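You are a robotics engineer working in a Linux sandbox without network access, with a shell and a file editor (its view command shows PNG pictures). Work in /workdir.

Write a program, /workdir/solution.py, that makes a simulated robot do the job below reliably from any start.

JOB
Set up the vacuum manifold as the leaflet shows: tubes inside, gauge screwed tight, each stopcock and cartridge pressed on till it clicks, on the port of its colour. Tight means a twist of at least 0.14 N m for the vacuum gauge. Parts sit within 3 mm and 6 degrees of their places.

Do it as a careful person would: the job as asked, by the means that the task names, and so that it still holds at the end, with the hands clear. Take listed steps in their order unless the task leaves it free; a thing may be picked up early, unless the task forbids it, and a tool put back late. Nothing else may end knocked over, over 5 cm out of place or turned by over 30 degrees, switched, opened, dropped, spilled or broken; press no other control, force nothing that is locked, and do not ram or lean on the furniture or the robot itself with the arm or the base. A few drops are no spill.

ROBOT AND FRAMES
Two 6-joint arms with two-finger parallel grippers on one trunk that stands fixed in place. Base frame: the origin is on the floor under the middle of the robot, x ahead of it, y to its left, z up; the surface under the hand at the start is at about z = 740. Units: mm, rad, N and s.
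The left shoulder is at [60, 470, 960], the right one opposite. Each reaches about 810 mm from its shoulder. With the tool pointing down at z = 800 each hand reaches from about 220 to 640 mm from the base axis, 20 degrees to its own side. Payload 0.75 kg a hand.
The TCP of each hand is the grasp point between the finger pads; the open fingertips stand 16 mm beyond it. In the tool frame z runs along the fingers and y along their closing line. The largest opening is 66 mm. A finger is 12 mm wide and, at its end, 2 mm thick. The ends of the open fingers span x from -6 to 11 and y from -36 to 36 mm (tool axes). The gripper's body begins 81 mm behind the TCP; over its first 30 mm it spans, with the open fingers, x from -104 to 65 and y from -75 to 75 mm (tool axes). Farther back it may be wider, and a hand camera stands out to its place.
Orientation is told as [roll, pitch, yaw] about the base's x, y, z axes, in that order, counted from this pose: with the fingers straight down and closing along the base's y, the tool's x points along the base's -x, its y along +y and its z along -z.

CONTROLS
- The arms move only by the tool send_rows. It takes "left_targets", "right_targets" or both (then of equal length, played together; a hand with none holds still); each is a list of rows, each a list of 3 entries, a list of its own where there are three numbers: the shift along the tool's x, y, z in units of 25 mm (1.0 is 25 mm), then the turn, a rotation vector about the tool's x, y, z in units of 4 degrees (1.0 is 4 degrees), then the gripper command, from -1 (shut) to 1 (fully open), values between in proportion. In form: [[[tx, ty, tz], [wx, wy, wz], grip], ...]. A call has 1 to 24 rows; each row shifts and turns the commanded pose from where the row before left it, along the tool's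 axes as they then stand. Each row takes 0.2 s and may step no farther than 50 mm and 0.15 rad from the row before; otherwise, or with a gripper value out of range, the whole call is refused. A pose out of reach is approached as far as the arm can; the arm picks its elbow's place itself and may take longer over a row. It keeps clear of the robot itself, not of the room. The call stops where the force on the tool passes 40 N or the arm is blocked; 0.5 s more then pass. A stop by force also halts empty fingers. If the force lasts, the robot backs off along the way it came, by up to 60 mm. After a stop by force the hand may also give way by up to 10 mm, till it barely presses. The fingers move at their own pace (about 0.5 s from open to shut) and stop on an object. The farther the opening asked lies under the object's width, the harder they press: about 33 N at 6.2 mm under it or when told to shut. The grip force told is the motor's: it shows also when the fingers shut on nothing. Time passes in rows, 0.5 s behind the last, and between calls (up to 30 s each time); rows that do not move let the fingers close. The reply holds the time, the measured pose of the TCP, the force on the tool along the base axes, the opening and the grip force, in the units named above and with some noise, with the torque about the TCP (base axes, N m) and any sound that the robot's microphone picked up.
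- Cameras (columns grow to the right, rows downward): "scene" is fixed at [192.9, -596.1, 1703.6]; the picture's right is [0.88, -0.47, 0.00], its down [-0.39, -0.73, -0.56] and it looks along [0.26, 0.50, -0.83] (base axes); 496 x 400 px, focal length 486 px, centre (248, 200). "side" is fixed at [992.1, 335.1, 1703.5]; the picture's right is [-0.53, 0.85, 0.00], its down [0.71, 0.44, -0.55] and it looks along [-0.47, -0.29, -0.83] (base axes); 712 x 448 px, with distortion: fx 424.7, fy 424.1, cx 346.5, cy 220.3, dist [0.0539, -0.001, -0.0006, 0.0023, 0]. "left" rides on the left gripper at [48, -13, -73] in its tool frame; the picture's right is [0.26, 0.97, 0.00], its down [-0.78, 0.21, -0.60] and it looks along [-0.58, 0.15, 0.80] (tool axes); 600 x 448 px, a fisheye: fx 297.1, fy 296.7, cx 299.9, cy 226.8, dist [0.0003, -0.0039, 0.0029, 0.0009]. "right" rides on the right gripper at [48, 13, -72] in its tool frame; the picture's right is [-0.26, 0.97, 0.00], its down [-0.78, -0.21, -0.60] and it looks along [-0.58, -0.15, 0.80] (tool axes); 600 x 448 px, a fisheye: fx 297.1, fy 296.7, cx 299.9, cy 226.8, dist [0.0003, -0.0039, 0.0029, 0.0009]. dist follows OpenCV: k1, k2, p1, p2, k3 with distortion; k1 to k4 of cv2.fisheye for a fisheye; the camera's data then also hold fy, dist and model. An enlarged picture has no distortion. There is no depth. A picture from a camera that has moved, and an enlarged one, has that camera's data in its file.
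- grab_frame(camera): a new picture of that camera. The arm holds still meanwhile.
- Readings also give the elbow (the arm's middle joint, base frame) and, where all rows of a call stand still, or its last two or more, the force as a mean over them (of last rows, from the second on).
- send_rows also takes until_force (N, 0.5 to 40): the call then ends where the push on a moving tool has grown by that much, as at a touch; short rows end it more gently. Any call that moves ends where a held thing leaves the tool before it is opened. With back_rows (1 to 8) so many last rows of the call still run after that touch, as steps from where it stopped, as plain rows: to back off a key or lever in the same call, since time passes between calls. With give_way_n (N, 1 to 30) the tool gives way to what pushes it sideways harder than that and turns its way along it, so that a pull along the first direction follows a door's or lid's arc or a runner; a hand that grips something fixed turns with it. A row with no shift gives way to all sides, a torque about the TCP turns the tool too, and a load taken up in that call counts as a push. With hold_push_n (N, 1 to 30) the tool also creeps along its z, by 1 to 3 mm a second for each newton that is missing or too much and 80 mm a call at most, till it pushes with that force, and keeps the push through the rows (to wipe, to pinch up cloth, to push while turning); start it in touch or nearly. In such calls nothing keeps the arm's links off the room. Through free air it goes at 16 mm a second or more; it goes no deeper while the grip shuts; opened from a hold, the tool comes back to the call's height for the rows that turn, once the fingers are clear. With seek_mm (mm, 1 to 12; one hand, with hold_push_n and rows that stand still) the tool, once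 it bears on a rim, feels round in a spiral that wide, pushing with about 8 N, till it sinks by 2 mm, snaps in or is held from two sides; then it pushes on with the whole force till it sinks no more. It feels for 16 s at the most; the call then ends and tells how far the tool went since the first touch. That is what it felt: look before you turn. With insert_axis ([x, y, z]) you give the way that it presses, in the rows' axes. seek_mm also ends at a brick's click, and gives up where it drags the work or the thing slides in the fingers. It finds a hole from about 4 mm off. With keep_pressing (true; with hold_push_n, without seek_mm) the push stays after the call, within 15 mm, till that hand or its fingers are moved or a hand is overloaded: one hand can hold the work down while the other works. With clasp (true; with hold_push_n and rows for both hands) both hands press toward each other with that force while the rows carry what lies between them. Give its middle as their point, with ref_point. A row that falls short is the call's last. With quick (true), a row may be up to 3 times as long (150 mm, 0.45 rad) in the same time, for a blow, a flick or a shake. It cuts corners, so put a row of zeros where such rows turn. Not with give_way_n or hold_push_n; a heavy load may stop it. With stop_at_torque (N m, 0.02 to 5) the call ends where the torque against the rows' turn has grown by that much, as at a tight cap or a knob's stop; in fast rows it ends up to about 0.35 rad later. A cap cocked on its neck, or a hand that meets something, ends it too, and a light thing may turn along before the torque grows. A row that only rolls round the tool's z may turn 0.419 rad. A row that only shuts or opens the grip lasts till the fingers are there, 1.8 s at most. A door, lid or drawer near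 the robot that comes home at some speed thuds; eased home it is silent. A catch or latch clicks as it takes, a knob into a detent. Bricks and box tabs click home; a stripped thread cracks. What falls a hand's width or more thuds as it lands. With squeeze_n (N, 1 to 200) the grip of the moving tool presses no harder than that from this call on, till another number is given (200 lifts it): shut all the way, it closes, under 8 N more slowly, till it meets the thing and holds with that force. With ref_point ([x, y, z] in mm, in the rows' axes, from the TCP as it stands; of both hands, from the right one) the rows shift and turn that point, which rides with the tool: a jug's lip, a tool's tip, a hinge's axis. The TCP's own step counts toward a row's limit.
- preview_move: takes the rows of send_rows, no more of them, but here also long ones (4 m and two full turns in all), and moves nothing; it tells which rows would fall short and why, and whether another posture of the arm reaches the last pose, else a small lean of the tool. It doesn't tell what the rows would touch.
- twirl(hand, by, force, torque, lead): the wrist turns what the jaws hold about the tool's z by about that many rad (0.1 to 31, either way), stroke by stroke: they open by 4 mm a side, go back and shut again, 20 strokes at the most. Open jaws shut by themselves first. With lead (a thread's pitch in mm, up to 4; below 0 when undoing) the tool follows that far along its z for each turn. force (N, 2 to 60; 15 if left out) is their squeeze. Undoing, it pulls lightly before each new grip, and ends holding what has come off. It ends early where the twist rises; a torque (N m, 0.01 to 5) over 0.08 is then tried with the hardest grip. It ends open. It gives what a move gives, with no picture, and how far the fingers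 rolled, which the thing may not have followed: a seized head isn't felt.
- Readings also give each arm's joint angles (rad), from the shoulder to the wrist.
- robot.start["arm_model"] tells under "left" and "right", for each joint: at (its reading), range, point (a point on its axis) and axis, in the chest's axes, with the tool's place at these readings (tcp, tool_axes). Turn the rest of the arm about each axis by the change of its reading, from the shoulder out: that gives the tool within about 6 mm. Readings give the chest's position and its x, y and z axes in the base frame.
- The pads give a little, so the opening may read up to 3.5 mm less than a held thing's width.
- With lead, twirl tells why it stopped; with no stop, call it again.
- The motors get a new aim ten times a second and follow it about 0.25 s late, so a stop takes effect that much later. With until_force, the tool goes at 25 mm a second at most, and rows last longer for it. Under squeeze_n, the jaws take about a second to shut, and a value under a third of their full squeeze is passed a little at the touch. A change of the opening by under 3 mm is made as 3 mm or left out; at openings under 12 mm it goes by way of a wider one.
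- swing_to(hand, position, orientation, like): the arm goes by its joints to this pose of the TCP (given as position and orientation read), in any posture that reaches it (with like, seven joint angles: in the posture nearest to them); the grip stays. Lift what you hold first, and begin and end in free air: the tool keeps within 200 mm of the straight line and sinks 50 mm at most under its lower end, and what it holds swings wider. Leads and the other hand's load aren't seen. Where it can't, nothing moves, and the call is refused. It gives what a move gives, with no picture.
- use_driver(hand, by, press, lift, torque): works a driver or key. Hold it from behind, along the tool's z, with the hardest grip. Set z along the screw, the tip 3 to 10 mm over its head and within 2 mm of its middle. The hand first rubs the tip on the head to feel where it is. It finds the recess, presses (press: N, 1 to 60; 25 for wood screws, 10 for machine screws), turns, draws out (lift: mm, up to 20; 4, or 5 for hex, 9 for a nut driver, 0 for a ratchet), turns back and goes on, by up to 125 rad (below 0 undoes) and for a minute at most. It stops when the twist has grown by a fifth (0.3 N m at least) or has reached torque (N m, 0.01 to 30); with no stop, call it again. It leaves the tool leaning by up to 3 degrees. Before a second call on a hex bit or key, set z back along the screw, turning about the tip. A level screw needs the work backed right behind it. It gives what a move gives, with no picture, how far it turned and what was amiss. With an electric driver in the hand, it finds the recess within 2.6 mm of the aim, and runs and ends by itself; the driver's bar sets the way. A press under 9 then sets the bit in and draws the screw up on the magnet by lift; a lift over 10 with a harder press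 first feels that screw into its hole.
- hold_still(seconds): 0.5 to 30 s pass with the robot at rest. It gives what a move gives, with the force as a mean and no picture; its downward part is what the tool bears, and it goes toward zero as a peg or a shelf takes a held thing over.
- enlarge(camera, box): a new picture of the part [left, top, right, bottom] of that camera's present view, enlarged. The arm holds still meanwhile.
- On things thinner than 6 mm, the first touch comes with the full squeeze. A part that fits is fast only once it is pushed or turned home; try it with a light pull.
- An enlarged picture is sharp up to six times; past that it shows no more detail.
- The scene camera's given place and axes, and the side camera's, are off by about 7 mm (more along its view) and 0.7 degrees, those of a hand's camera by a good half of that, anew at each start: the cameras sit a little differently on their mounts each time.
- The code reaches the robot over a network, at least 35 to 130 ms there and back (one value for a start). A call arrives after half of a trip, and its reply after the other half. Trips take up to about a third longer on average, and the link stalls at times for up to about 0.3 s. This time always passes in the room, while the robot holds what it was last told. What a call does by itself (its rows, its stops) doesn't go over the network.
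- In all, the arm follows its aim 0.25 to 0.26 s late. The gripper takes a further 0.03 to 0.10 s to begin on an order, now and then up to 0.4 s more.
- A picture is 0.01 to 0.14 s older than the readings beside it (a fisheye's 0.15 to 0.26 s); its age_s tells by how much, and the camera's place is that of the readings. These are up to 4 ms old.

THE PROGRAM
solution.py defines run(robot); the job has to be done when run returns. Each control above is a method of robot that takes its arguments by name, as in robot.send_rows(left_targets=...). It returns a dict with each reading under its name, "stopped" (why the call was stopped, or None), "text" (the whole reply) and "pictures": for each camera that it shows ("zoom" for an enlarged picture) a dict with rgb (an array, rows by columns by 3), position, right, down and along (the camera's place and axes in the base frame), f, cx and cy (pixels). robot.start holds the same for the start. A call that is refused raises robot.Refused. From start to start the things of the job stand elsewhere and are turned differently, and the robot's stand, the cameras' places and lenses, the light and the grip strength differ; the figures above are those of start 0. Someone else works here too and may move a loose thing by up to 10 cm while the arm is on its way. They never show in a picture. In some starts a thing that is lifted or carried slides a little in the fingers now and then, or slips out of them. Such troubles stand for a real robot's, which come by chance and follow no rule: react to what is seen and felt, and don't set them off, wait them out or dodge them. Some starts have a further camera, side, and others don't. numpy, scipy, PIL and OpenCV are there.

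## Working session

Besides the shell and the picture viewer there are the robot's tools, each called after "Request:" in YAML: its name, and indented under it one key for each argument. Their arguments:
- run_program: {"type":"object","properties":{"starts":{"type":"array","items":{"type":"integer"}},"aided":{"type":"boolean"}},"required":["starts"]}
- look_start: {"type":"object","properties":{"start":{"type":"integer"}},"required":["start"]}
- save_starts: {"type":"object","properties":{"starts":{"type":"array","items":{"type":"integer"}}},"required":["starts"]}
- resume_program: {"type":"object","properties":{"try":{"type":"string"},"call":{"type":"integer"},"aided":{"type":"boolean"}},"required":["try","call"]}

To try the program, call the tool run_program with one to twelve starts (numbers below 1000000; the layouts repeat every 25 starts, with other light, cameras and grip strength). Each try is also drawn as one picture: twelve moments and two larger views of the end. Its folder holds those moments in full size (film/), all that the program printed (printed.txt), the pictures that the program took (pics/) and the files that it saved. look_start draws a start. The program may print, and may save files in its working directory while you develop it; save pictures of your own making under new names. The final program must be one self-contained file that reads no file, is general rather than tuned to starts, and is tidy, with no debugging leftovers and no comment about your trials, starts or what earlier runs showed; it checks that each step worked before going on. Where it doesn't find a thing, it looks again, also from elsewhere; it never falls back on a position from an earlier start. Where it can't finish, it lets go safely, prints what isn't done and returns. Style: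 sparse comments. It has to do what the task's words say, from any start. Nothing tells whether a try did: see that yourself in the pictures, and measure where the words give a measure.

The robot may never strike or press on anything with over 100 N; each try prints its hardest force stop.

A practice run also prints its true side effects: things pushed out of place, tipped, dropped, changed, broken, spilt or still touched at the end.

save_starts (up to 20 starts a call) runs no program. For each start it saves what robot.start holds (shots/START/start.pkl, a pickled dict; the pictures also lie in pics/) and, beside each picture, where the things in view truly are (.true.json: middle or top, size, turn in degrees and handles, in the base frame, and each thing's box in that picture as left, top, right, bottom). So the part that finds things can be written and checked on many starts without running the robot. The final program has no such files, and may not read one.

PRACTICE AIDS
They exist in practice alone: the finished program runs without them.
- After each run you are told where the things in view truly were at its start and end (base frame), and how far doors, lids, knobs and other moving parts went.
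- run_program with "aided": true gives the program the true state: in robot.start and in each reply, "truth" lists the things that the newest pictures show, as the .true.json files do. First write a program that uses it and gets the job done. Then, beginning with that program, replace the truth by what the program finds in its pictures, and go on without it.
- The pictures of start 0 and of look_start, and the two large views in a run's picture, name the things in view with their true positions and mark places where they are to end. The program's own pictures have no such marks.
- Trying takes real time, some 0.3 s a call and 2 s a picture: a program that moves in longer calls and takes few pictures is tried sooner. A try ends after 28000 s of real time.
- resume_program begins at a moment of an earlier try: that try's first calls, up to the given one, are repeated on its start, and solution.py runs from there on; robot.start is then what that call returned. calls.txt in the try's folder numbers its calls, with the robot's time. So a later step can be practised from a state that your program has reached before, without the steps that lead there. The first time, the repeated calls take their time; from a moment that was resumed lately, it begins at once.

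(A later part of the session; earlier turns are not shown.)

```bash
cd /workdir && ls && wc -l src/*.py && cat build.sh && cat dev.py | head -150
```

```text
__pycache__
ba.py
build.sh
core.py
dev.py
kin.py
lg.sh
models.py
mont.py
pics
plot.py
runs
shots
solution.py
src
start0
t.py
t2.py
tmp
vis.py
  103 src/a_geometry.py
  213 src/b_shapes.py
  207 src/c_vision.py
  158 src/d_arm.py
  121 src/e_room.py
  262 src/f_skills.py
  134 src/g_handling.py
  462 src/h_job.py
 1660 total
#!/bin/bash
cd /workdir && cat src/[a-z]_*.py > core.py && python3 -m pyflakes core.py 2>/dev/null; python3 -c "import core"
"""Development harness: logging, overlays and checkpoints around core.py."""
import json, sys, os, time, pickle, traceback, numpy as np, cv2
import core
from core import *
np.set_printoptions(precision=1,suppress=True,linewidth=200,legacy='1.25')
N={'call':0,'pic':0}
def overlay(view,shape,X,im=None,k=1):
    if im is None: im=cv2.resize(view.rgb[...,::-1].astype(np.uint8),None,fx=k,fy=k,interpolation=cv2.INTER_CUBIC)
    P,uv,n,w,sh=view.edges(shape,X)
    if len(P):
        off,f=view.nearest_edge(uv,n,3,2.0)
        for p,o,g in zip(uv,off,f): cv2.circle(im,tuple((((p+.5)*k-.5)*16).astype(int)),18,(0,255,0) if g and abs(o)<1.1 else (0,0,255),-1,cv2.LINE_AA,4)
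    return im
def save(name,im):
    os.makedirs('ov',exist_ok=True); cv2.imwrite(f"ov/{N['call']:03d}_{name}.jpg",im,[1,90])
class Proxy:
    def __init__(s,robot): s.r=robot; s.start=robot.start; s.Refused=robot.Refused
    def __getattr__(s,k):
        f=getattr(s.r,k)
        def g(**kw):
            N['call']+=1
            r=f(**kw)
            if k in('enlarge','grab_frame') and 'truth' in r: N['truth']=r['truth']; print(json.dumps([N['call'],r['truth']]),file=open('truth.txt','a'))
            extra=[l for l in r['text'].split('\n') if l and not l.startswith(('stops so far','time_s','left_','right_','chest','left joints','right joints')) and k not in('enlarge','grab_frame')]
            if extra or r.get('stopped'): log('  >>',k,r.get('stopped'),'|',' / '.join(extra)[:400])
            return r
        return g
def log(*a): print(f"[{N['call']}]",*a,file=open('log.txt','a'),flush=True)
def wrapm(cls,name,after):
    f=getattr(cls,name)
    def g(s,*a,**k):
        t=time.process_time(); r=f(s,*a,**k); after(s,r,time.process_time()-t,*a,**k); return r
    setattr(cls,name,g)
_init=Fit.__init__
def finit(s,view,shape,X,*a,**k):
    _init(s,view,shape,X,*a,**k); s.view,s.shape,s.X0=view,shape,X; N.setdefault('fits',[]).append(s); N['fits']=N['fits'][-30:]
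Fit.__init__=finit
_refit=core.refit
def refit2(*a,**k):
    f=_refit(*a,**k); N['last']=f; N.setdefault('refits',[]).append(f); N['refits']=N['refits'][-3:]; return f
core.refit=refit2
_bs=core.best_slot
def bs2(view,shape,fit,pitch):
    f=_bs(view,shape,fit,pitch); N['slot']=f
    if f is not fit: log('SLOT switch %.2f -> %.2f'%(fit.score,f.score))
    return f
core.best_slot=bs2
def bestfit(view=None):
    v=view or N['fits'][-1].view; sh=N['fits'][-1].shape
    return max([f for f in N['fits'] if f.view is v and f.shape is sh],key=lambda f:f.score)
def a_lens(s,r,t,arm):
    f=bestfit(); log('lens',arm.side,r,'%.2f'%f.score,arm.lens[:3,3],np.degrees(rotvec(arm.lens[:3,:3])),'%.1fs'%t); save('lens',overlay(f.view,f.shape,f.X))
def a_hunt(s,r,t,arm,view,thing,*a):
    fs=[f for f in N['fits'] if f.view is view and f.shape is N['fits'][-1].shape]
    log('hunt',arm.side,thing.name,None if r is None else ((view.camera@r.X)[:3,3],round(yaw_of(view.camera@r.X),1),'lean %.1f'%lean_of(view.camera@r.X),'%.2f %.2f'%(r.score,r.share)),'all',' '.join('%.2f/%.2f'%(f.score,f.share) for f in fs),'%.1fs'%t)
    f=r or bestfit(view); save('hunt_'+thing.name.replace(' ','_'),overlay(view,f.shape,f.X))
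def a_measure(s,r,t,arm,thing,*a,**k):
    f=N['slot']; d=untwist(inv(N['pred'])@f.X)
    log('measure',arm.side,thing.name,'FAIL' if r is None else (r[:3,3],round(yaw_of(r),1),'lean %.1f'%lean_of(r)),'sc %.2f sh %.2f n %d'%(f.score,f.share,f.count),'d',d[:3],np.degrees(d[3:]),'%.1fs'%t)
    save(thing.name.replace(' ','_'),overlay(f.view,f.shape,f.X)); dump(thing.name,f,thing.parts)
_m=Skills.measure
def m2(s,arm,thing,*a,**k):
    N['pred']=inv(arm.place()@arm.lens)@thing.pose; return _m(s,arm,thing,*a,**k)
Skills.measure=m2
wrapm(Skills,'calibrate_lens',a_lens); wrapm(Skills,'hunt',a_hunt); wrapm(Skills,'measure',a_measure)
def a_move(name):
    def f(s,r,t,arm,goal,*a,**k):
        h=arm.place(); log(name,arm.side,goal[:3,3],'miss',h[:3,3]-goal[:3,3],'%.1f deg'%np.degrees(apart(h,goal)[1]),'gap',arm.gap,'str %.0f'%arm.stretch(goal),'q5 %.2f'%arm.q[4],'bias',arm.bias*1000)
    return f
for n in ('travel','slide'): wrapm(Skills,n,a_move(n))
def report(job):
    for arm in job.arms: log('calib',arm.side,np.degrees(arm.offsets),arm.flange[:3,3],np.degrees(rotvec(arm.flange[:3,:3])))
    for t in job.room.things: log('thing',t.name,t.spot)
def checkpoint(job,name):
    rb=job.robot; job.robot=None
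    for a in job.arms: a.robot=None
    keep={k:job.__dict__.pop(k) for k in ('view','fit') if k in job.__dict__}
    pickle.dump((N['call'],job),open(f'ck_{name}.pkl','wb'))
    job.robot=rb; job.__dict__.update(keep); log('checkpoint',name)
def restore(robot,f):
    N['call'],job=pickle.load(open(f,'rb')); job.robot=Proxy(robot)
    kinds={k.name:k for k in (TUBE,STOPCOCK,CARTRIDGE,GAUGE)}
    for t,b in zip(job.room.things,Room(job.arms).things):
        t.__dict__.setdefault('hues',{}); t.body=b.body; t.parts={k:(kinds[v[0].name],v[1]) for k,v in t.parts.items()}
    return job
def a_inspect(s,r,t,arm,*a,**k):
    f=N['last']; H=arm.held.pose if r else arm.lens@f.X; d=untwist(inv(N['held'])@H); p=apply(H,arm.held.point)
    log('inspect',arm.held.name,r,'sc %.2f sh %.2f n %d'%(f.score,f.share,f.count),'pinch',p,'tip d',H[:3,3]-N['held'][:3,3],'rot',np.degrees(N['held'][:3,:3]@d[3:]),'lean %.1f'%lean_of(arm.place()@H),'gap',arm.gap,'%.1fs'%t)
    save('held_'+arm.held.name.replace(' ','_'),overlay(f.view,f.shape,f.X)); dump('held_'+arm.held.name,f,{})
_i=Handling.inspect
def i2(s,arm,*a,**k):
    N['held']=arm.held.pose.copy(); return _i(s,arm,*a,**k)
Handling.inspect=i2
wrapm(Handling,'inspect',a_inspect)
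def frc(arm): return np.array(arm.reply.get(arm.side+'_mean force') or arm.reply[arm.side+'_contact_force'])
def a_lower(s,r,t,arm,goal,height,push=0,**k):
    d=untwist(inv(goal)@arm.place()@arm.held.pose); log('lower to',round(height,1),'push',push,'got',d[:3],np.degrees(d[3:]),'F',frc(arm),'gap',arm.gap)
wrapm(Handling,'lower',a_lower)
wrapm(Skills,'jaws',lambda s,r,t,*a,**k:log('jaws',[(x.side,o,x.gap,x.reply[x.side+'_grasp_force'],x.place()[:3,3]) for x,o in a]))
wrapm(Job,'tank_place',lambda s,r,t:log('tank_place',r[:3,3],yaw_of(r),'%.1fs'%t))
wrapm(Job,'take',lambda s,r,t,*a:log('took',a[1],'%.1fs'%t))
_lt=core.lever_turn
def lt2(*a):
    r=_lt(*a); log('lever',r); return r
core.lever_turn=lt2
_rg=Job.regain
def rg2(s):
    log('RETRY',repr(sys.exc_info()[1])); checkpoint(s,'retry%d'%N['call'])
    if N.get('aided'): log('TRUTH',[(k,v['centre'],v['tilt']) for k,v in truth(s.robot).items()])
    _rg(s)
Job.regain=rg2
wrapm(Job,'read_colours',lambda s,r,t,*a:log('colours',np.degrees(np.angle(r)),np.abs(r)*100))
def steps(job,names):
    N['aided']='truth' in job.robot.start
    try:
        for n in names:
            log('=====',n); p=n.split(':'); job.attempt(getattr(job,p[0]),*map(int,p[1:])); checkpoint(job,n.replace(':',''))
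    except Exception: log(traceback.format_exc()); print('AT',n,N['call'],traceback.format_exc()[-200:]); job.give_up()
    report(job); judge(job)

_l=Arm.learn
def l2(s):
    print(s.side,s.load,*s.q,*s.sense,*(s.angles(s.aim)-s.lead(s.q,0*s.sense)+s.bias),file=open('learn.txt','a')); _l(s)
Arm.learn=l2
def a_watch(s,r,t):
    arm=s.left; f=N['refits'][-2]
    log('watch held sc %.2f n %d'%(f.score,f.count),'FAIL' if r is None else (untwist(inv(r)@arm.place()@arm.held.pose)*[1,1,1,57,57,57],'vs tank',untwist(inv(s.room.tank.pose)@r)*[1,1,1,57,57,57]))
    im=overlay(f.view,s.room.tank.shape(),N['last'].X); f.view.blockers=f.view.blockers[:1]; save('watch',overlay(f.view,f.shape,f.X,im))
wrapm(Job,'watch',a_watch)

_s=Skills.send
def s2(s,rows,**k):
    _s(s,rows,**k)
    for a in rows:
        aim=a.aim; g=a.felt_aim()
        print(N['call'],a.side,a.load,a.push,*a.q,*(g[:3,3]-aim[:3,3]),*rotvec(g[:3,:3]@aim[:3,:3].T),*(a.angles(g)-a.angles(aim)),*a.sense,file=open('drift.txt','a'))
Skills.send=s2

def a_roll(s,r,t,goal,*a,**k):
    arm=s.right; T=inv(goal)@arm.place()@arm.held.pose; log('roll',T[:3,3],'q6 %.2f'%arm.q[5],'F',frc(arm),'Tz',s.twist_felt(),'gap',arm.gap)
wrapm(Job,'roll',a_roll)
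wrapm(Job,'match',lambda s,r,t,*a:log('match',r,np.degrees(np.angle(s.port_hues)),np.degrees(np.angle([a[0].hues[k] for k in r]))))

def dump(name,f,parts):
    if not N.get('dump'): return
    v=f.view; os.makedirs('pk',exist_ok=True)
    pic=dict(rgb=v.rgb.astype(np.uint8),f=v.focal[0],fy=v.focal[1],cx=v.centre[0]+.5,cy=v.centre[1]+.5,dist=v.dist,model='fisheye' if v.dist is not None else '')
    pickle.dump((pic,v.camera,v.blockers[:1],f.X,{k:p[1] for k,p in parts.items()}),open(f"pk/{N['call']:03d}_{name.replace(' ','_')}.pkl",'wb'))
wrapm(Job,'press',lambda s,r,t,goal,*a:log('press',r,'h %.1f'%s.height_over(s.right,goal),frc(s.right)))
ALL=['prepare','draw_tank','put_carrier']+['put_tube:%d'%i for i in range(5)]+['centre_carrier','put_lid','put_gauge']+['put_cock:%d'%i for i in range(5)]+['put_cartridge:%d'%i for i in range(5)]+['check']
```

```bash
cd /workdir && cat src/g_handling.py src/h_job.py
```

```text
# ---------------------------------------------------------------- handling

HEADINGS = np.arange(-180, 180, 10.0)
ASIDE = [(0, 0), (0, 0), (0, 1), (0, -1), (1, 0), (-1, 0)]  # offsets of the aim from try to try


def pinch(heading, tilt, point):
    """The tool's pose that pinches this point."""
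    return tool(heading, tilt, point) @ shift(z=-PINCH)


class Handling(Skills):
    """Taking things, checking how they sit in the fingers, and setting them into others."""

    @staticmethod
    def merits(arm, poses, opening, rise, clearance):
        """How well the hand gets to each pose of the tool and up from it."""
        points, merits = hand_points(opening, arm.lens[:3, 3]), []
        for T in poses:
            merit = min(arm.ease(T), arm.ease(shift(z=rise) @ T), 1.0)
            if merit > -0.3:
                merit = min(merit, (clearance(apply(T, points)) - 2) / 6)
            merits.append(merit - abs(wrap(yaw_of(T) + 180 - arm.bearing(T[:3, 3]))) / 600)
        return np.array(merits)

    def reach_for(self, arm, thing, local, opening, rise):
        """Brings the open fingers round a point of the thing; gives the thing's pose, or None if it has been moved."""
        before = thing.pose
        self.travel(arm, shift(z=rise) @ before @ local, OPEN)
        seen = self.measure(arm, thing)
        if seen is None or apart(before, thing.pose)[0] > 7:
            self.locate(arm, thing)
            seen = None
        if apart(before, thing.pose)[0] > 10 or apart(before, thing.pose)[1] > 0.08:
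            return None
        if seen is None:
            seen = thing.pose
            self.travel(arm, shift(z=rise) @ seen @ local, OPEN)
        arm.grip = opening
        self.slide(arm, shift(z=rise - 4) @ seen @ local, step=3)
        self.slide(arm, seen @ local, step=6)
        closer = self.measure(arm, thing)
        seen = seen if closer is None or apart(closer @ local, seen @ local)[0] > 5 else closer
        self.settle(arm, seen @ local, tolerance=1.0, tries=4)
        return seen

    def close_on(self, arm, name, shape, stand, point, width, corners):
        """Shuts the fingers on a thing at the pose stand, and tells whether they hold it."""
        self.jaws((arm, 0.0))
        if not width - 5 < arm.gap < width + 4:
            self.jaws((arm, width + 12))
            return False
        held = inv(arm.place()) @ stand
        arm.held = Held(name, shape, stand, shift(y=-apply(held, point)[1]) @ held, point, corners)
        return True

    def rise(self, arm, height, step=8.0):
        here = arm.place()
        self.slide(arm, self.raised(arm, here, here[2, 3] + height), step, free=False)

    def back_off(self, arm):
        """Rises till the hand and what it holds are clear of everything."""
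        clearance, points, here = self.room.obstacles(), arm.outline(), arm.place()
        heights = range(0, 161, 20)
        self.rise(arm, next((h for h in heights if clearance(apply(shift(z=h) @ here, points)) > 15), heights[-1]))

    def inspect(self, arm, view=None):
        """Measures how the held thing sits in the fingers; tells whether it was seen there."""
        held = arm.held
        if view is None:
            view = self.picture(arm, apply(inv(arm.lens) @ held.pose, held.corners))
        view.blockers = view.blockers[:1]
        across = unit(held.pose[1, :3] * [1, 1, 0])
        frame = pose(np.c_[np.cross(across, UP), across, UP], held.point)
        moves = [range(-8, 9, 2), [0], range(-16, 11, 2), [0], np.arange(-0.3, 0.31, 0.04), [0]]
        fit = refit(view, held.shape, inv(arm.lens) @ held.pose, (3, 0.6, 3, 0.015, 0.06, 0.015), moves, frame)
        if fit.score < 0.55 or fit.count < 20:
            return False
        turn = lever_turn(view, fit.X) if held.shape is STOPCOCK.shape else None
        held.pose = arm.lens @ fit.X @ spin(turn or 0.0)
        return True

    def present(self, arm, thing, seat, heights):
        """Brings the held thing over its seat in the other, lower after each look; gives the seat's pose."""
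        for leeway in (7, 12, 20):
            goal = thing.pose @ seat
            for i, height in enumerate(heights):
                over = shift(z=height) @ goal @ inv(arm.held.pose)
                if i:
                    self.slide(arm, over, step=5)
                else:
                    self.travel(arm, over)
                self.inspect(arm)
                seen = self.measure(arm, thing)
                if not i and (seen is None or apart(seen @ seat, goal)[0] > leeway):
                    break
                goal = goal if seen is None else seen @ seat
            else:
                return goal
            self.locate(arm, thing)
        raise Failed(f'the {thing.name} is not seen past the {arm.held.name}')

    def align(self, arm, goal, height, tolerance=1.0):
        self.settle(arm, shift(z=height) @ goal @ inv(arm.held.pose), arm.held.pose[:3, 3], tolerance)

    def height_over(self, arm, goal):
        return (inv(goal) @ arm.place() @ arm.held.pose)[2, 3]

    def lower(self, arm, goal, height, push=0.0, step=4.0):
        """Moves the held thing straight to a height over the goal; gives the height that it got to."""
        path = arm.line([arm.place(), shift(z=height) @ goal @ inv(arm.held.pose)], step)
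        self.follow(arm, path + path[-1:], np.r_[np.linspace(arm.push, push, len(path)), push], free=False)
        return self.height_over(arm, goal)

    def let_go(self, arm, opening, rise):
        """Opens the fingers and draws them up and back from what they held."""
        arm.load = 0.0
        self.jaws((arm, arm.grip))
        here, arm.held = arm.place(), None
        self.jaws((arm, opening))
        back = here @ shift(z=-rise / 2)
        self.follow(arm, arm.line([here, back, self.raised(arm, back, here[2, 3] + rise)], 6), free=False)

    def put_back(self, arm):
        """Sets the held thing down where it came from."""
        origin = arm.held.origin
        self.travel(arm, shift(z=40) @ origin @ inv(arm.held.pose))
        self.inspect(arm)
        self.align(arm, origin, 32)
        with suppress(Stopped):
            self.lower(arm, origin, 0, push=1.5)
        self.let_go(arm, min(arm.gap + 16, OPEN), 60)


# ---------------------------------------------------------------- the job

THREAD_TOP = -4.6  # the gauge's foot under the port's top as the thread begins
GAUGE_SEAT = -9.7
SOCKET = 9.0  # how deep a stopcock or a cartridge sits
STROKE = 2.6
TIGHT = 0.27  # N m as read, of which up to 0.1 is the wrist's friction


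class Job(Handling):
    port_hues = None

    def prepare(self):
        for arm in self.arms:
            home = self.home(arm)
            angles = Rotation.from_matrix(home[:3, :3] @ DOWN).as_euler('xyz')
            self.call('swing_to', hand=arm.side, position=list(home[:3, 3]), orientation=list(angles),
                      like=[0, 0, 0, 1.7, 0, 1.4, 0])
            arm.aim = home
        self.jaws((self.left, OPEN), (self.right, OPEN))
        room = self.room
        for arm, things in ((self.left, [room.carrier, room.lid, room.tank]),
                            (self.right, [room.cocks, room.cartridges, room.tubes, room.tank])):
            side = np.sign(arm.shoulder[1])
            points = [(x, side * y) for x, y in ((420, 300), (600, 320), (480, 80), (330, 200), (600, 200), (480, 450),
                                                 (660, 420), (330, 400), (400, 0))]
            for point in points:
                self.travel(arm, self.look_pose(arm, [*point, TABLE], 340))
                if self.calibrate_lens(arm):
                    break
            self.survey(arm, things, points)
            if room.tank.spot is not None:
                self.locate(arm, room.tank)
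            self.park(arm)
        for thing in room.things:
            if thing.spot is None:
                raise Failed(f'the {thing.name} is not found')

    def tank_place(self):
        """A free place for the tank at which the right hand reaches all the ports and the left hand its middle."""
        tank, left, right = self.room.tank, self.left, self.right
        lid = RIM - LID_PLUG + PORT_TOP
        options = []
        for x, y, yaw in itertools.product(range(300, 500, 10), range(-60, 121, 10), range(-125, -50, 5)):
            T = shift(x, y, TABLE) @ spin(yaw)
            gauge, port, knob = apply(T, [(*GAUGE_PORT, lid + 45), (*PORTS[0], lid + 95), np.add(KNOB, [0, 0, RIM + 15])])
            if apply(T, [(-130, -58, 0), (130, -58, 0)])[:, 0].min() > 240:
                cost = (3 * max(right.stretch(pinch(0, 0, gauge)) - 565, 0)
                        + max(right.stretch(pinch(right.bearing(port), 30, port)) - 560, 0)
                        + max(left.stretch(pinch(0, 0, knob)) - 570, 0)
                        + 0.03 * apart(T, tank.pose)[0] + 5 * apart(T, tank.pose)[1])
                options.append((cost, T))
        clearance = self.room.obstacles(skip=[tank])
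        ring = Shape(8).rect(-130, 130, -58, 58, 0).points
        walls = np.vstack([ring + [0, 0, z] for z in (3, 14, 26, 45, 80)])
        best = np.inf, tank.pose
        for cost, T in sorted(options, key=lambda option: option[0]):
            if cost > best[0]:
                break
            least = clearance(apply(T, walls), table=False)
            if least > 8 and cost + 2 * max(25 - least, 0) < best[0]:
                way = np.vstack([apply(between(tank.pose, T, share), walls) for share in (0.2, 0.4, 0.6, 0.8)])
                if clearance(way, table=False) > 8:
                    best = cost + 2 * max(25 - least, 0), T
        return best[1]

    def grip_tank(self, goal):
        """Both hands take the tank by its end walls; tells whether they hold it."""
        tank = self.room.tank
        clearance, tilts = self.room.obstacles(skip=[tank]), range(0, 50, 5)
        for arm, end in ((self.left, -125.7), (self.right, 125.7)):
            grips = [pinch(90, tilt, (end, 0, RIM - 16)) for tilt in tilts]
            # Near full stretch the joints' friction reads as a large force.
            merits = [min(0.5, *self.merits(arm, [tank.pose @ grip, goal @ grip], 34, 45, clearance))
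                      - max(arm.stretch(tank.pose @ grip) - 470, 0) / 200 - lean / 400 for lean, grip in zip(tilts, grips)]
            if self.reach_for(arm, tank, grips[np.argmax(merits)], 34, 40) is None:
                return False
        self.jaws((self.left, 0.0), (self.right, 0.0))
        return all(4 < arm.gap < 13 for arm in self.arms)

    def carry_tank(self, goal):
        tank = self.room.tank
        grips = {arm: inv(tank.pose) @ arm.place() for arm in self.arms}
        for _ in range(8):
            start = tank.pose
            count = int(max(apart(start, goal)[0], 130 * apart(start, goal)[1]) / 5) + 2
            poses = [shift(z=z) @ start for z in (2, 4, 6)]
            poses += [shift(z=6) @ between(start, goal, (i + 1) / count) for i in range(count)]
            poses += [shift(z=z) @ goal for z in (6, 4, 2, 0, 0)]
            push = [-2, -4, -5] + [-5] * count + [-5, -5, -4, -2, 0]
            with suppress(Stopped):
                self.send({arm: arm.rows_along([arm.solve(T @ grips[arm]) for T in poses], push) for arm in self.arms})
            tank.put(between(*(arm.place() @ inv(grips[arm]) for arm in self.arms), 0.5))
            if apart(tank.pose, goal)[0] < 12 or min(arm.gap for arm in self.arms) < 4:
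                return

    def draw_tank(self):
        """Moves the tank to where the right hand can work on all of it."""
        tank = self.room.tank
        for _ in range(4):
            goal = self.tank_place()
            if apart(tank.pose, goal)[0] < 20 and apart(tank.pose, goal)[1] < 0.2:
                return
            if self.grip_tank(goal):
                self.carry_tank(goal)
            self.jaws((self.left, 34), (self.right, 34))
            for arm in self.arms:
                self.rise(arm, 45)
            self.park(self.right)
            self.locate(self.left, tank)

    def grip_for(self, thing, point, opening, rise):
        """A grip of the left hand across the carrier or the lid that also suits its way into the tank."""
        arm, options = self.left, list(itertools.product((0, 180), range(0, 35, 5)))
        grips, over = [pinch(heading, tilt, point) for heading, tilt in options], shift(z=RIM) @ self.room.tank.pose
        merits = np.minimum(self.merits(arm, thing.pose @ grips, opening, rise, self.room.obstacles(skip=[thing])),
                            self.merits(arm, over @ grips, opening, 25, lambda _: 10))
        return grips[np.argmax(merits - np.array(options)[:, 1] / 150)]

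    def fetch(self, thing, point, width, opening, load):
        arm = self.left
        for _ in range(4):
            seen = self.reach_for(arm, thing, self.grip_for(thing, point, opening, 60), opening, 40)
            if seen is None:
                continue
            if self.close_on(arm, thing.name, thing.body, seen, point, width, thing.body.corners()):
                thing.carried, arm.load = True, load
                self.rise(arm, 40)
                self.inspect(arm)
                return
            self.rise(arm, 40)
        raise Failed(f'the {thing.name} could not be taken')

    def watch(self):
        """Where the tank is for the left hand, from one picture of the right camera that also shows what is held."""
        arm, tank = self.left, self.room.tank
        here = arm.place() @ arm.held.pose
        X = inv(self.right.place() @ self.right.lens)
        view = self.picture(self.right, apply(X, np.vstack([apply(here, arm.held.corners), apply(tank.pose, tank.body.corners())])))
        view.blockers.append((finger_solids(arm.gap), X @ arm.place(), 3.0))
        held = refit(view, arm.held.shape, X @ here, (4, 0.015), [range(-12, 13, 3)] * 2 + [(-4, 0, 4), [0], [0], [0]])
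        seen = self.measure(self.right, tank, view, [(arm.held.cover, held.X, 1.0)])
        if seen is None:
            return None
        if held.score < 0.7:
            return tank.pose
        return level(here @ inv(self.right.place() @ self.right.lens @ held.X) @ seen)

    def hover(self, thing):
        """Brings what the left hand holds just over the tank's rim; gives the tank's pose."""
        arm, tank = self.left, self.room.tank
        for _ in range(3):
            self.travel(self.right, self.look_pose(self.right, apply(tank.pose, [20, 0, RIM + 45]), 310, (35, 25)), OPEN)
            before = tank.pose
            self.travel(arm, shift(z=RIM + 18) @ before @ inv(arm.held.pose))
            self.inspect(arm)
            seen = self.watch()
            if seen is not None and apart(seen, before)[0] < 12:
                self.align(arm, seen, RIM + 12)
                closer = self.watch()
                return seen if closer is None or apart(closer, seen)[0] > 7 else closer
            self.park(arm)
            self.locate(self.right, tank)
        raise Failed(f'the {thing.name} could not be brought over the tank')

    def dip_in(self, rim, dip):
        """Dips one end of the held thing into the rim, leads it up to the wall there, and levels it lower down."""
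        arm = self.left
        poses = [rim @ twist([x, 0, z, 0, np.radians(dip) * share, 0]) @ inv(arm.held.pose)
                 for x, z, share in ((-3, 5 + 2 * dip, 1), (-3, -1, 1), (1, -2, 1), (1, -9, 0.5), (0, -15, 0))]
        self.slide(arm, poses[0], step=4)
        self.settle(arm, poses[0], arm.held.pose[:3, 3], 1.0, 4)
        self.follow(arm, arm.line([arm.place()] + poses[1:], 2), free=False)
        self.inspect(arm)
        return self.height_over(arm, rim) < -9 and lean_of(inv(rim) @ arm.place() @ arm.held.pose) < 2.2

    def set_in(self, thing, seat, dip, opening, rise):
        """Lowers the carrier or the lid onto its seat in the tank and lets go."""
        arm = self.left
        for aside in ASIDE:
            goal = self.hover(thing) @ shift(z=seat)
            if self.dip_in(goal @ shift(*aside, RIM - seat), dip):
                if RIM - seat > 25:
                    self.lower(arm, goal, 10, step=6)
                if self.lower(arm, goal, -3, push=1.5, step=2.5) < 3:
                    thing.height, thing.carried = TABLE + seat, False
                    thing.put(goal)
                    self.let_go(arm, opening, rise)
                    return
            self.lower(arm, goal, RIM - seat + 20)
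        raise Failed(f'the {thing.name} does not go into the tank')

    def sits(self, arm, thing):
        """Looks whether the carrier or the lid lies level on its seat."""
        seen = self.locate(arm, thing)
        return lean_of(seen) < 1.8 and abs(seen[2, 3] - thing.height) < 4

    def put_in_tank(self, thing, seat, dip, point, width, opening, rise, load):
        for _ in range(3):
            if not self.left.held:
                self.fetch(thing, point, width, opening, load)
            self.set_in(thing, seat, dip, opening - 2, rise)
            if self.sits(self.left, thing):
                self.park(self.left)
                return
        raise Failed(f'the {thing.name} does not sit in the tank')

    def put_carrier(self):
        self.put_in_tank(self.room.carrier, TANK_FLOOR, 4.5, KNOB, 18, 32, 70, 1.5)

    def centre_carrier(self):
        """The carrier has some play, and the tubes push it aside: slides it back to the middle of the tank."""
        arm, tank, carrier = self.left, self.room.tank, self.room.carrier
        self.park(self.right)
        for _ in range(4):
            rim = apply(self.locate(arm, tank), [0, 0, RIM])
            seen = self.measure(arm, carrier)
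            miss = rim - apply(self.locate(arm, carrier) if seen is None else seen, [0, 0, 30])
            if np.hypot(*miss[:2]) < 1.4:
                return
            seen = self.reach_for(arm, carrier, self.grip_for(carrier, KNOB_TOP, 28, 40), 28, 45)
            if seen is not None and self.close_on(arm, carrier.name, carrier.body, seen, KNOB_TOP, 18, [KNOB_TOP]):
                goal = shift(*miss[:2]) @ seen @ inv(arm.held.pose)
                self.settle(arm, goal, arm.held.pose[:3, 3], 0.7)
                self.let_go(arm, 28, 50)

    def put_lid(self):
        self.put_in_tank(self.room.lid, RIM - LID_PLUG, 2.5, BAR, 29.5, 46, 50, 3.5)

    def take(self, rack, key, seat, opening, depth):
        """The right hand takes a part out of its rack, in a grip that also suits its seat."""
        if key not in rack.parts:
            raise Failed(f'a {key[0]} is lost')
        arm, (kind, position) = self.right, rack.parts[key]
        point, tilts = (0, 0, kind.grip), [0] if kind is GAUGE else range(15, 50, 5)
        headings = HEADINGS[np.abs(wrap(2 * HEADINGS)) <= 50] if kind is STOPCOCK else HEADINGS
        for _ in range(4):
            clearance, options = self.room.obstacles(without=key), []
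            for tilt in tilts:
                grips = [pinch(heading, tilt, point) for heading in headings]
                here = self.merits(arm, rack.pose @ shift(*position) @ grips, opening, 60, clearance)
                there = self.merits(arm, seat @ grips, opening, depth + 20, clearance)
                merits = np.minimum(here, there if kind is STOPCOCK else there.max()) + 0.05 * here
                options.append((merits.max() - abs(tilt - 27) / 100, tilt, grips[merits.argmax()]))
            local = shift(*position) @ max(options)[2]
            seen = self.reach_for(arm, rack, local, opening, kind.length - kind.grip + 20)
            if seen is None:
                continue
            corners = np.vstack([Shape(6).ring(z, kind.radius).points for z in np.linspace(0, kind.length, 8)])
            if self.close_on(arm, kind.name, kind.shape, seen @ shift(*position), point, 2 * kind.radius, corners):
                del rack.parts[key]
                self.rise(arm, rack.body.points[:, 2].max() - kind.foot + 12, 5)
                self.inspect(arm)
                return
            self.rise(arm, 40)
        raise Failed(f'a {kind.name} could not be taken')

    def facing(self, thing, seat, opening, depth):
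        """The seat of the held round part, turned to where the hand has most room."""
        seats = np.array([seat @ spin(heading) for heading in HEADINGS])
        poses = thing.pose @ seats @ inv(self.right.held.pose)
        return seats[self.merits(self.right, poses, opening, depth + 20, self.room.obstacles()).argmax()]

    def put_tube(self, i):
        arm, carrier = self.right, self.room.carrier
        position = (*PORTS[i], 4.0)
        if not arm.held:
            self.take(self.room.tubes, ('tube', 4 - i), carrier.pose @ shift(*position) @ shift(z=12), 27, RIM - 20)
        for aside in ASIDE:
            seat = self.facing(carrier, shift(*position) @ shift(*aside, 12), 27, RIM - 20) @ shift(z=-12)
            goal = self.present(arm, carrier, seat, [RIM - TANK_FLOOR + 12, HOLE_TOP + 4])
            self.align(arm, goal, HOLE_TOP + 1, 1.4)
            if self.lower(arm, goal, HOLE_TOP - 16) < HOLE_TOP - 10:
                self.lower(arm, goal, 10)
                carrier.parts['tube', i] = TUBE, position
                self.let_go(arm, 22, 60)
                return
            self.rise(arm, 30)
        raise Failed('a tube does not go into the carrier')

    def roll(self, goal, height, angle, push=0.0, step=0.1):
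        """Rolls the right wrist to this angle, with the gauge's axis kept on the port's."""
        arm = self.right
        yaw, turn = yaw_of(inv(goal) @ arm.place() @ arm.held.pose), angle - arm.q[5]
        turns = np.linspace(0, np.degrees(turn), int(abs(turn) / step) + 2)[1:]
        path = [arm.solve(goal @ shift(z=height) @ spin(yaw - t) @ inv(arm.held.pose)) for t in turns]
        with suppress(Stopped):
            self.send({arm: arm.rows_along(path, push) + arm.still(2)})

    def twist_felt(self):
        return self.right.reply['right_wrist_torque'][2]

    def start_gauge(self):
        """Sets the held gauge into its port and turns it into the thread; gives the port's pose."""
        arm, lid = self.right, self.room.lid
        for aside in ASIDE:
            seat = shift(*np.add(GAUGE_PORT, aside), PORT_TOP)
            seat = seat @ spin(np.degrees(arm.solve(lid.pose @ seat @ inv(arm.held.pose))[5] + STROKE))
            goal = self.present(arm, lid, seat, [30, 8])
            self.align(arm, goal, 4)
            self.lower(arm, goal, THREAD_TOP - 1, push=1.5, step=2)
            if self.height_over(arm, goal) < THREAD_TOP + 2.5:
                arm.held.fast = True
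                self.roll(goal, THREAD_TOP - 1.5, STROKE, push=2)
                self.inspect(arm)
                if self.height_over(arm, goal) < THREAD_TOP + 1.2:
                    return goal
                self.roll(goal, THREAD_TOP + 3, -STROKE - 0.3)
                arm.held.fast = False
            self.rise(arm, 25)
        raise Failed('the gauge does not find its thread')

    def tighten_gauge(self, goal):
        """Screws the gauge down stroke by stroke, in a grip that slips before the thread could strip."""
        arm = self.right
        for stroke in range(1, 9):
            height = max(THREAD_TOP - 1.25 * stroke, GAUGE_SEAT)
            self.jaws((arm, 52))
            self.roll(goal, height, -STROKE, step=0.13)
            self.jaws((arm, 0.0), squeeze_n=22 if stroke < 5 else 30)
            if arm.gap < 34:
                raise Failed('the gauge has come out of its port')
            tight = 0
            for _ in range(20):
                if arm.q[5] > (STROKE + 0.2 if tight else STROKE - 0.3):
                    break
                turn = 0.15 if tight else min(1.0 if stroke > 1 else 2.5, STROKE - arm.q[5])
                self.roll(goal, height - 1, arm.q[5] + turn, push=0.5, step=0.04 if tight else 0.08)
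                tight = tight + 1 if self.twist_felt() > TIGHT else 0
                if tight > 1:
                    return
        raise Failed('the gauge does not get tight')

    def put_gauge(self):
        arm, lid = self.right, self.room.lid
        if not arm.held:
            self.port_hues = self.read_colours(lid, range(len(PORTS)))
            self.take(self.room.cocks, ('gauge', 0), lid.pose @ shift(*GAUGE_PORT, PORT_TOP), 56, 20)
        self.tighten_gauge(self.start_gauge())
        lid.parts['gauge', 0] = GAUGE, (*GAUGE_PORT, PORT_TOP + GAUGE_SEAT)
        self.let_go(arm, 56, 45)

    def read_colours(self, thing, keys):
        """The hues, as complex numbers, of these ports or parts of the thing."""
        thing.hues = {}
        self.locate(self.right, thing, lambda: all(abs(thing.hues.get(key, 0)) > 0.08 for key in keys))
        return np.array([thing.hues[key] for key in keys])

    def match(self, rack):
        """For each port, the key of the rack's part that has its colour."""
        keys = [key for key, (kind, _) in rack.parts.items() if kind.paint]
        misses = np.abs(np.angle(np.outer(self.port_hues, self.read_colours(rack, keys).conj())))
        return [keys[j] for j in linear_sum_assignment(misses ** 2)[1]]

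    def press(self, goal, kind):
        """Presses the held part down and eases off again, harder each time, till it clicks."""
        arm = self.right
        for push in (10, 13, 16, 19):
            # A stopcock cannot be turned once it has clicked.
            if kind is STOPCOCK and self.inspect(arm) and abs(yaw_of(inv(goal) @ arm.place() @ arm.held.pose)) > 1.5:
                self.lower(arm, goal, 0.5, push=1, step=2)
            seated = arm.solve(shift(z=-0.5) @ goal @ inv(arm.held.pose))
            ramp = push * np.array([0.3, 0.5, 0.7, 0.85, 1, 1, 1, 1, 0.7, 0.4, 0.15, 0.05])
            self.heard = ''
            with suppress(Stopped):
                self.follow(arm, [seated] * len(ramp), ramp, free=False)
            if 'snap' in self.heard or 'click' in self.heard:
                return True
            if self.height_over(arm, goal) < -2.5:
                self.inspect(arm)
        return False

    def put_part(self, rack, kind, i, height):
        """Presses the part that has the colour of port i home at this height of the lid."""
        arm, lid, opening = self.right, self.room.lid, 34
        if not rack.order:
            rack.order = self.match(rack)
        if not arm.held:
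            self.take(rack, rack.order[i], lid.pose @ shift(*PORTS[i], height), opening - 2, SOCKET)
        for aside in ASIDE:
            seat = shift(*np.add(PORTS[i], aside), height)
            if kind is CARTRIDGE:
                seat = self.facing(lid, seat, opening, SOCKET)
            goal = self.present(arm, lid, seat, [SOCKET + 25, SOCKET + 5])
            self.align(arm, goal, SOCKET + 2, 1.1)
            self.lower(arm, goal, SOCKET - 4, step=2)
            if self.lower(arm, goal, 0, push=2.5, step=2) < SOCKET - 2 and self.press(goal, kind):
                lid.parts[kind.name, i] = kind, (*PORTS[i], height)
                self.let_go(arm, opening, 50)
                return
            self.rise(arm, 25)
        raise Failed(f'a {kind.name} does not click in')

    def put_cock(self, i):
        self.put_part(self.room.cocks, STOPCOCK, i, PORT_TOP - SOCKET)

    def put_cartridge(self, i):
        self.put_part(self.room.cartridges, CARTRIDGE, i, PORT_TOP + STOPCOCK.length - 2 * SOCKET)

    def check(self):
        """Looks whether the lid still lies on the tank and each port bears the cartridge of its colour."""
        lid = self.room.lid
        hues = self.read_colours(lid, [(CARTRIDGE.name, i) for i in range(len(PORTS))])
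        if np.abs(np.angle(hues / self.port_hues)).max() > 0.4 or not self.sits(self.right, lid):
            raise Failed('the manifold does not look as it should')
        self.park(self.right)

    def regain(self):
        """Brings both hands into free air after a mishap."""
        for arm in self.arms:
            if arm.held and (arm.held.fast or arm.gap < 4):
                for thing in self.room.things:
                    if thing.carried:
                        thing.carried = False
                        thing.put(arm.place() @ arm.held.pose)
                self.let_go(arm, min(arm.gap + 20, OPEN), 20)
            elif not arm.held and arm.grip == 0:
                self.jaws((arm, min(arm.gap + 20, OPEN)))
        for arm in self.arms:
            self.back_off(arm)

    def attempt(self, step, *arguments):
        """Does a step, and takes it up again after a mishap."""
        for _ in range(2):
            try:
                return step(*arguments)
            except Failed as failure:
                print('Trying again:', failure)
                with suppress(Stopped):
                    self.regain()
        return step(*arguments)

    def give_up(self):
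        with suppress(Failed):
            self.regain()
        for arm in self.arms:
            with suppress(Failed):
                if arm.held:
                    self.put_back(arm)
                self.park(arm)

    def steps(self):
        def each(name, step):
            return [(f'{name} {i + 1}', step, i) for i in range(len(PORTS))]

        return [('finding the things', self.prepare), ('drawing the tank near', self.draw_tank),
                ('tube carrier', self.put_carrier), *each('tube', self.put_tube),
                ('centring the carrier', self.centre_carrier), ('lid', self.put_lid), ('gauge', self.put_gauge),
                *each('stopcock', self.put_cock), *each('cartridge', self.put_cartridge), ('last check', self.check)]


def run(robot):
    job = Job(robot)
    steps = job.steps()
    for i, (_, step, *arguments) in enumerate(steps):
        try:
            job.attempt(step, *arguments)
        except Exception as failure:
            print(f'Stopped: {failure}. Not done:', ', '.join(name for name, *_ in steps[i:]))
            job.give_up()
            return
    print('The manifold is set up.')
```

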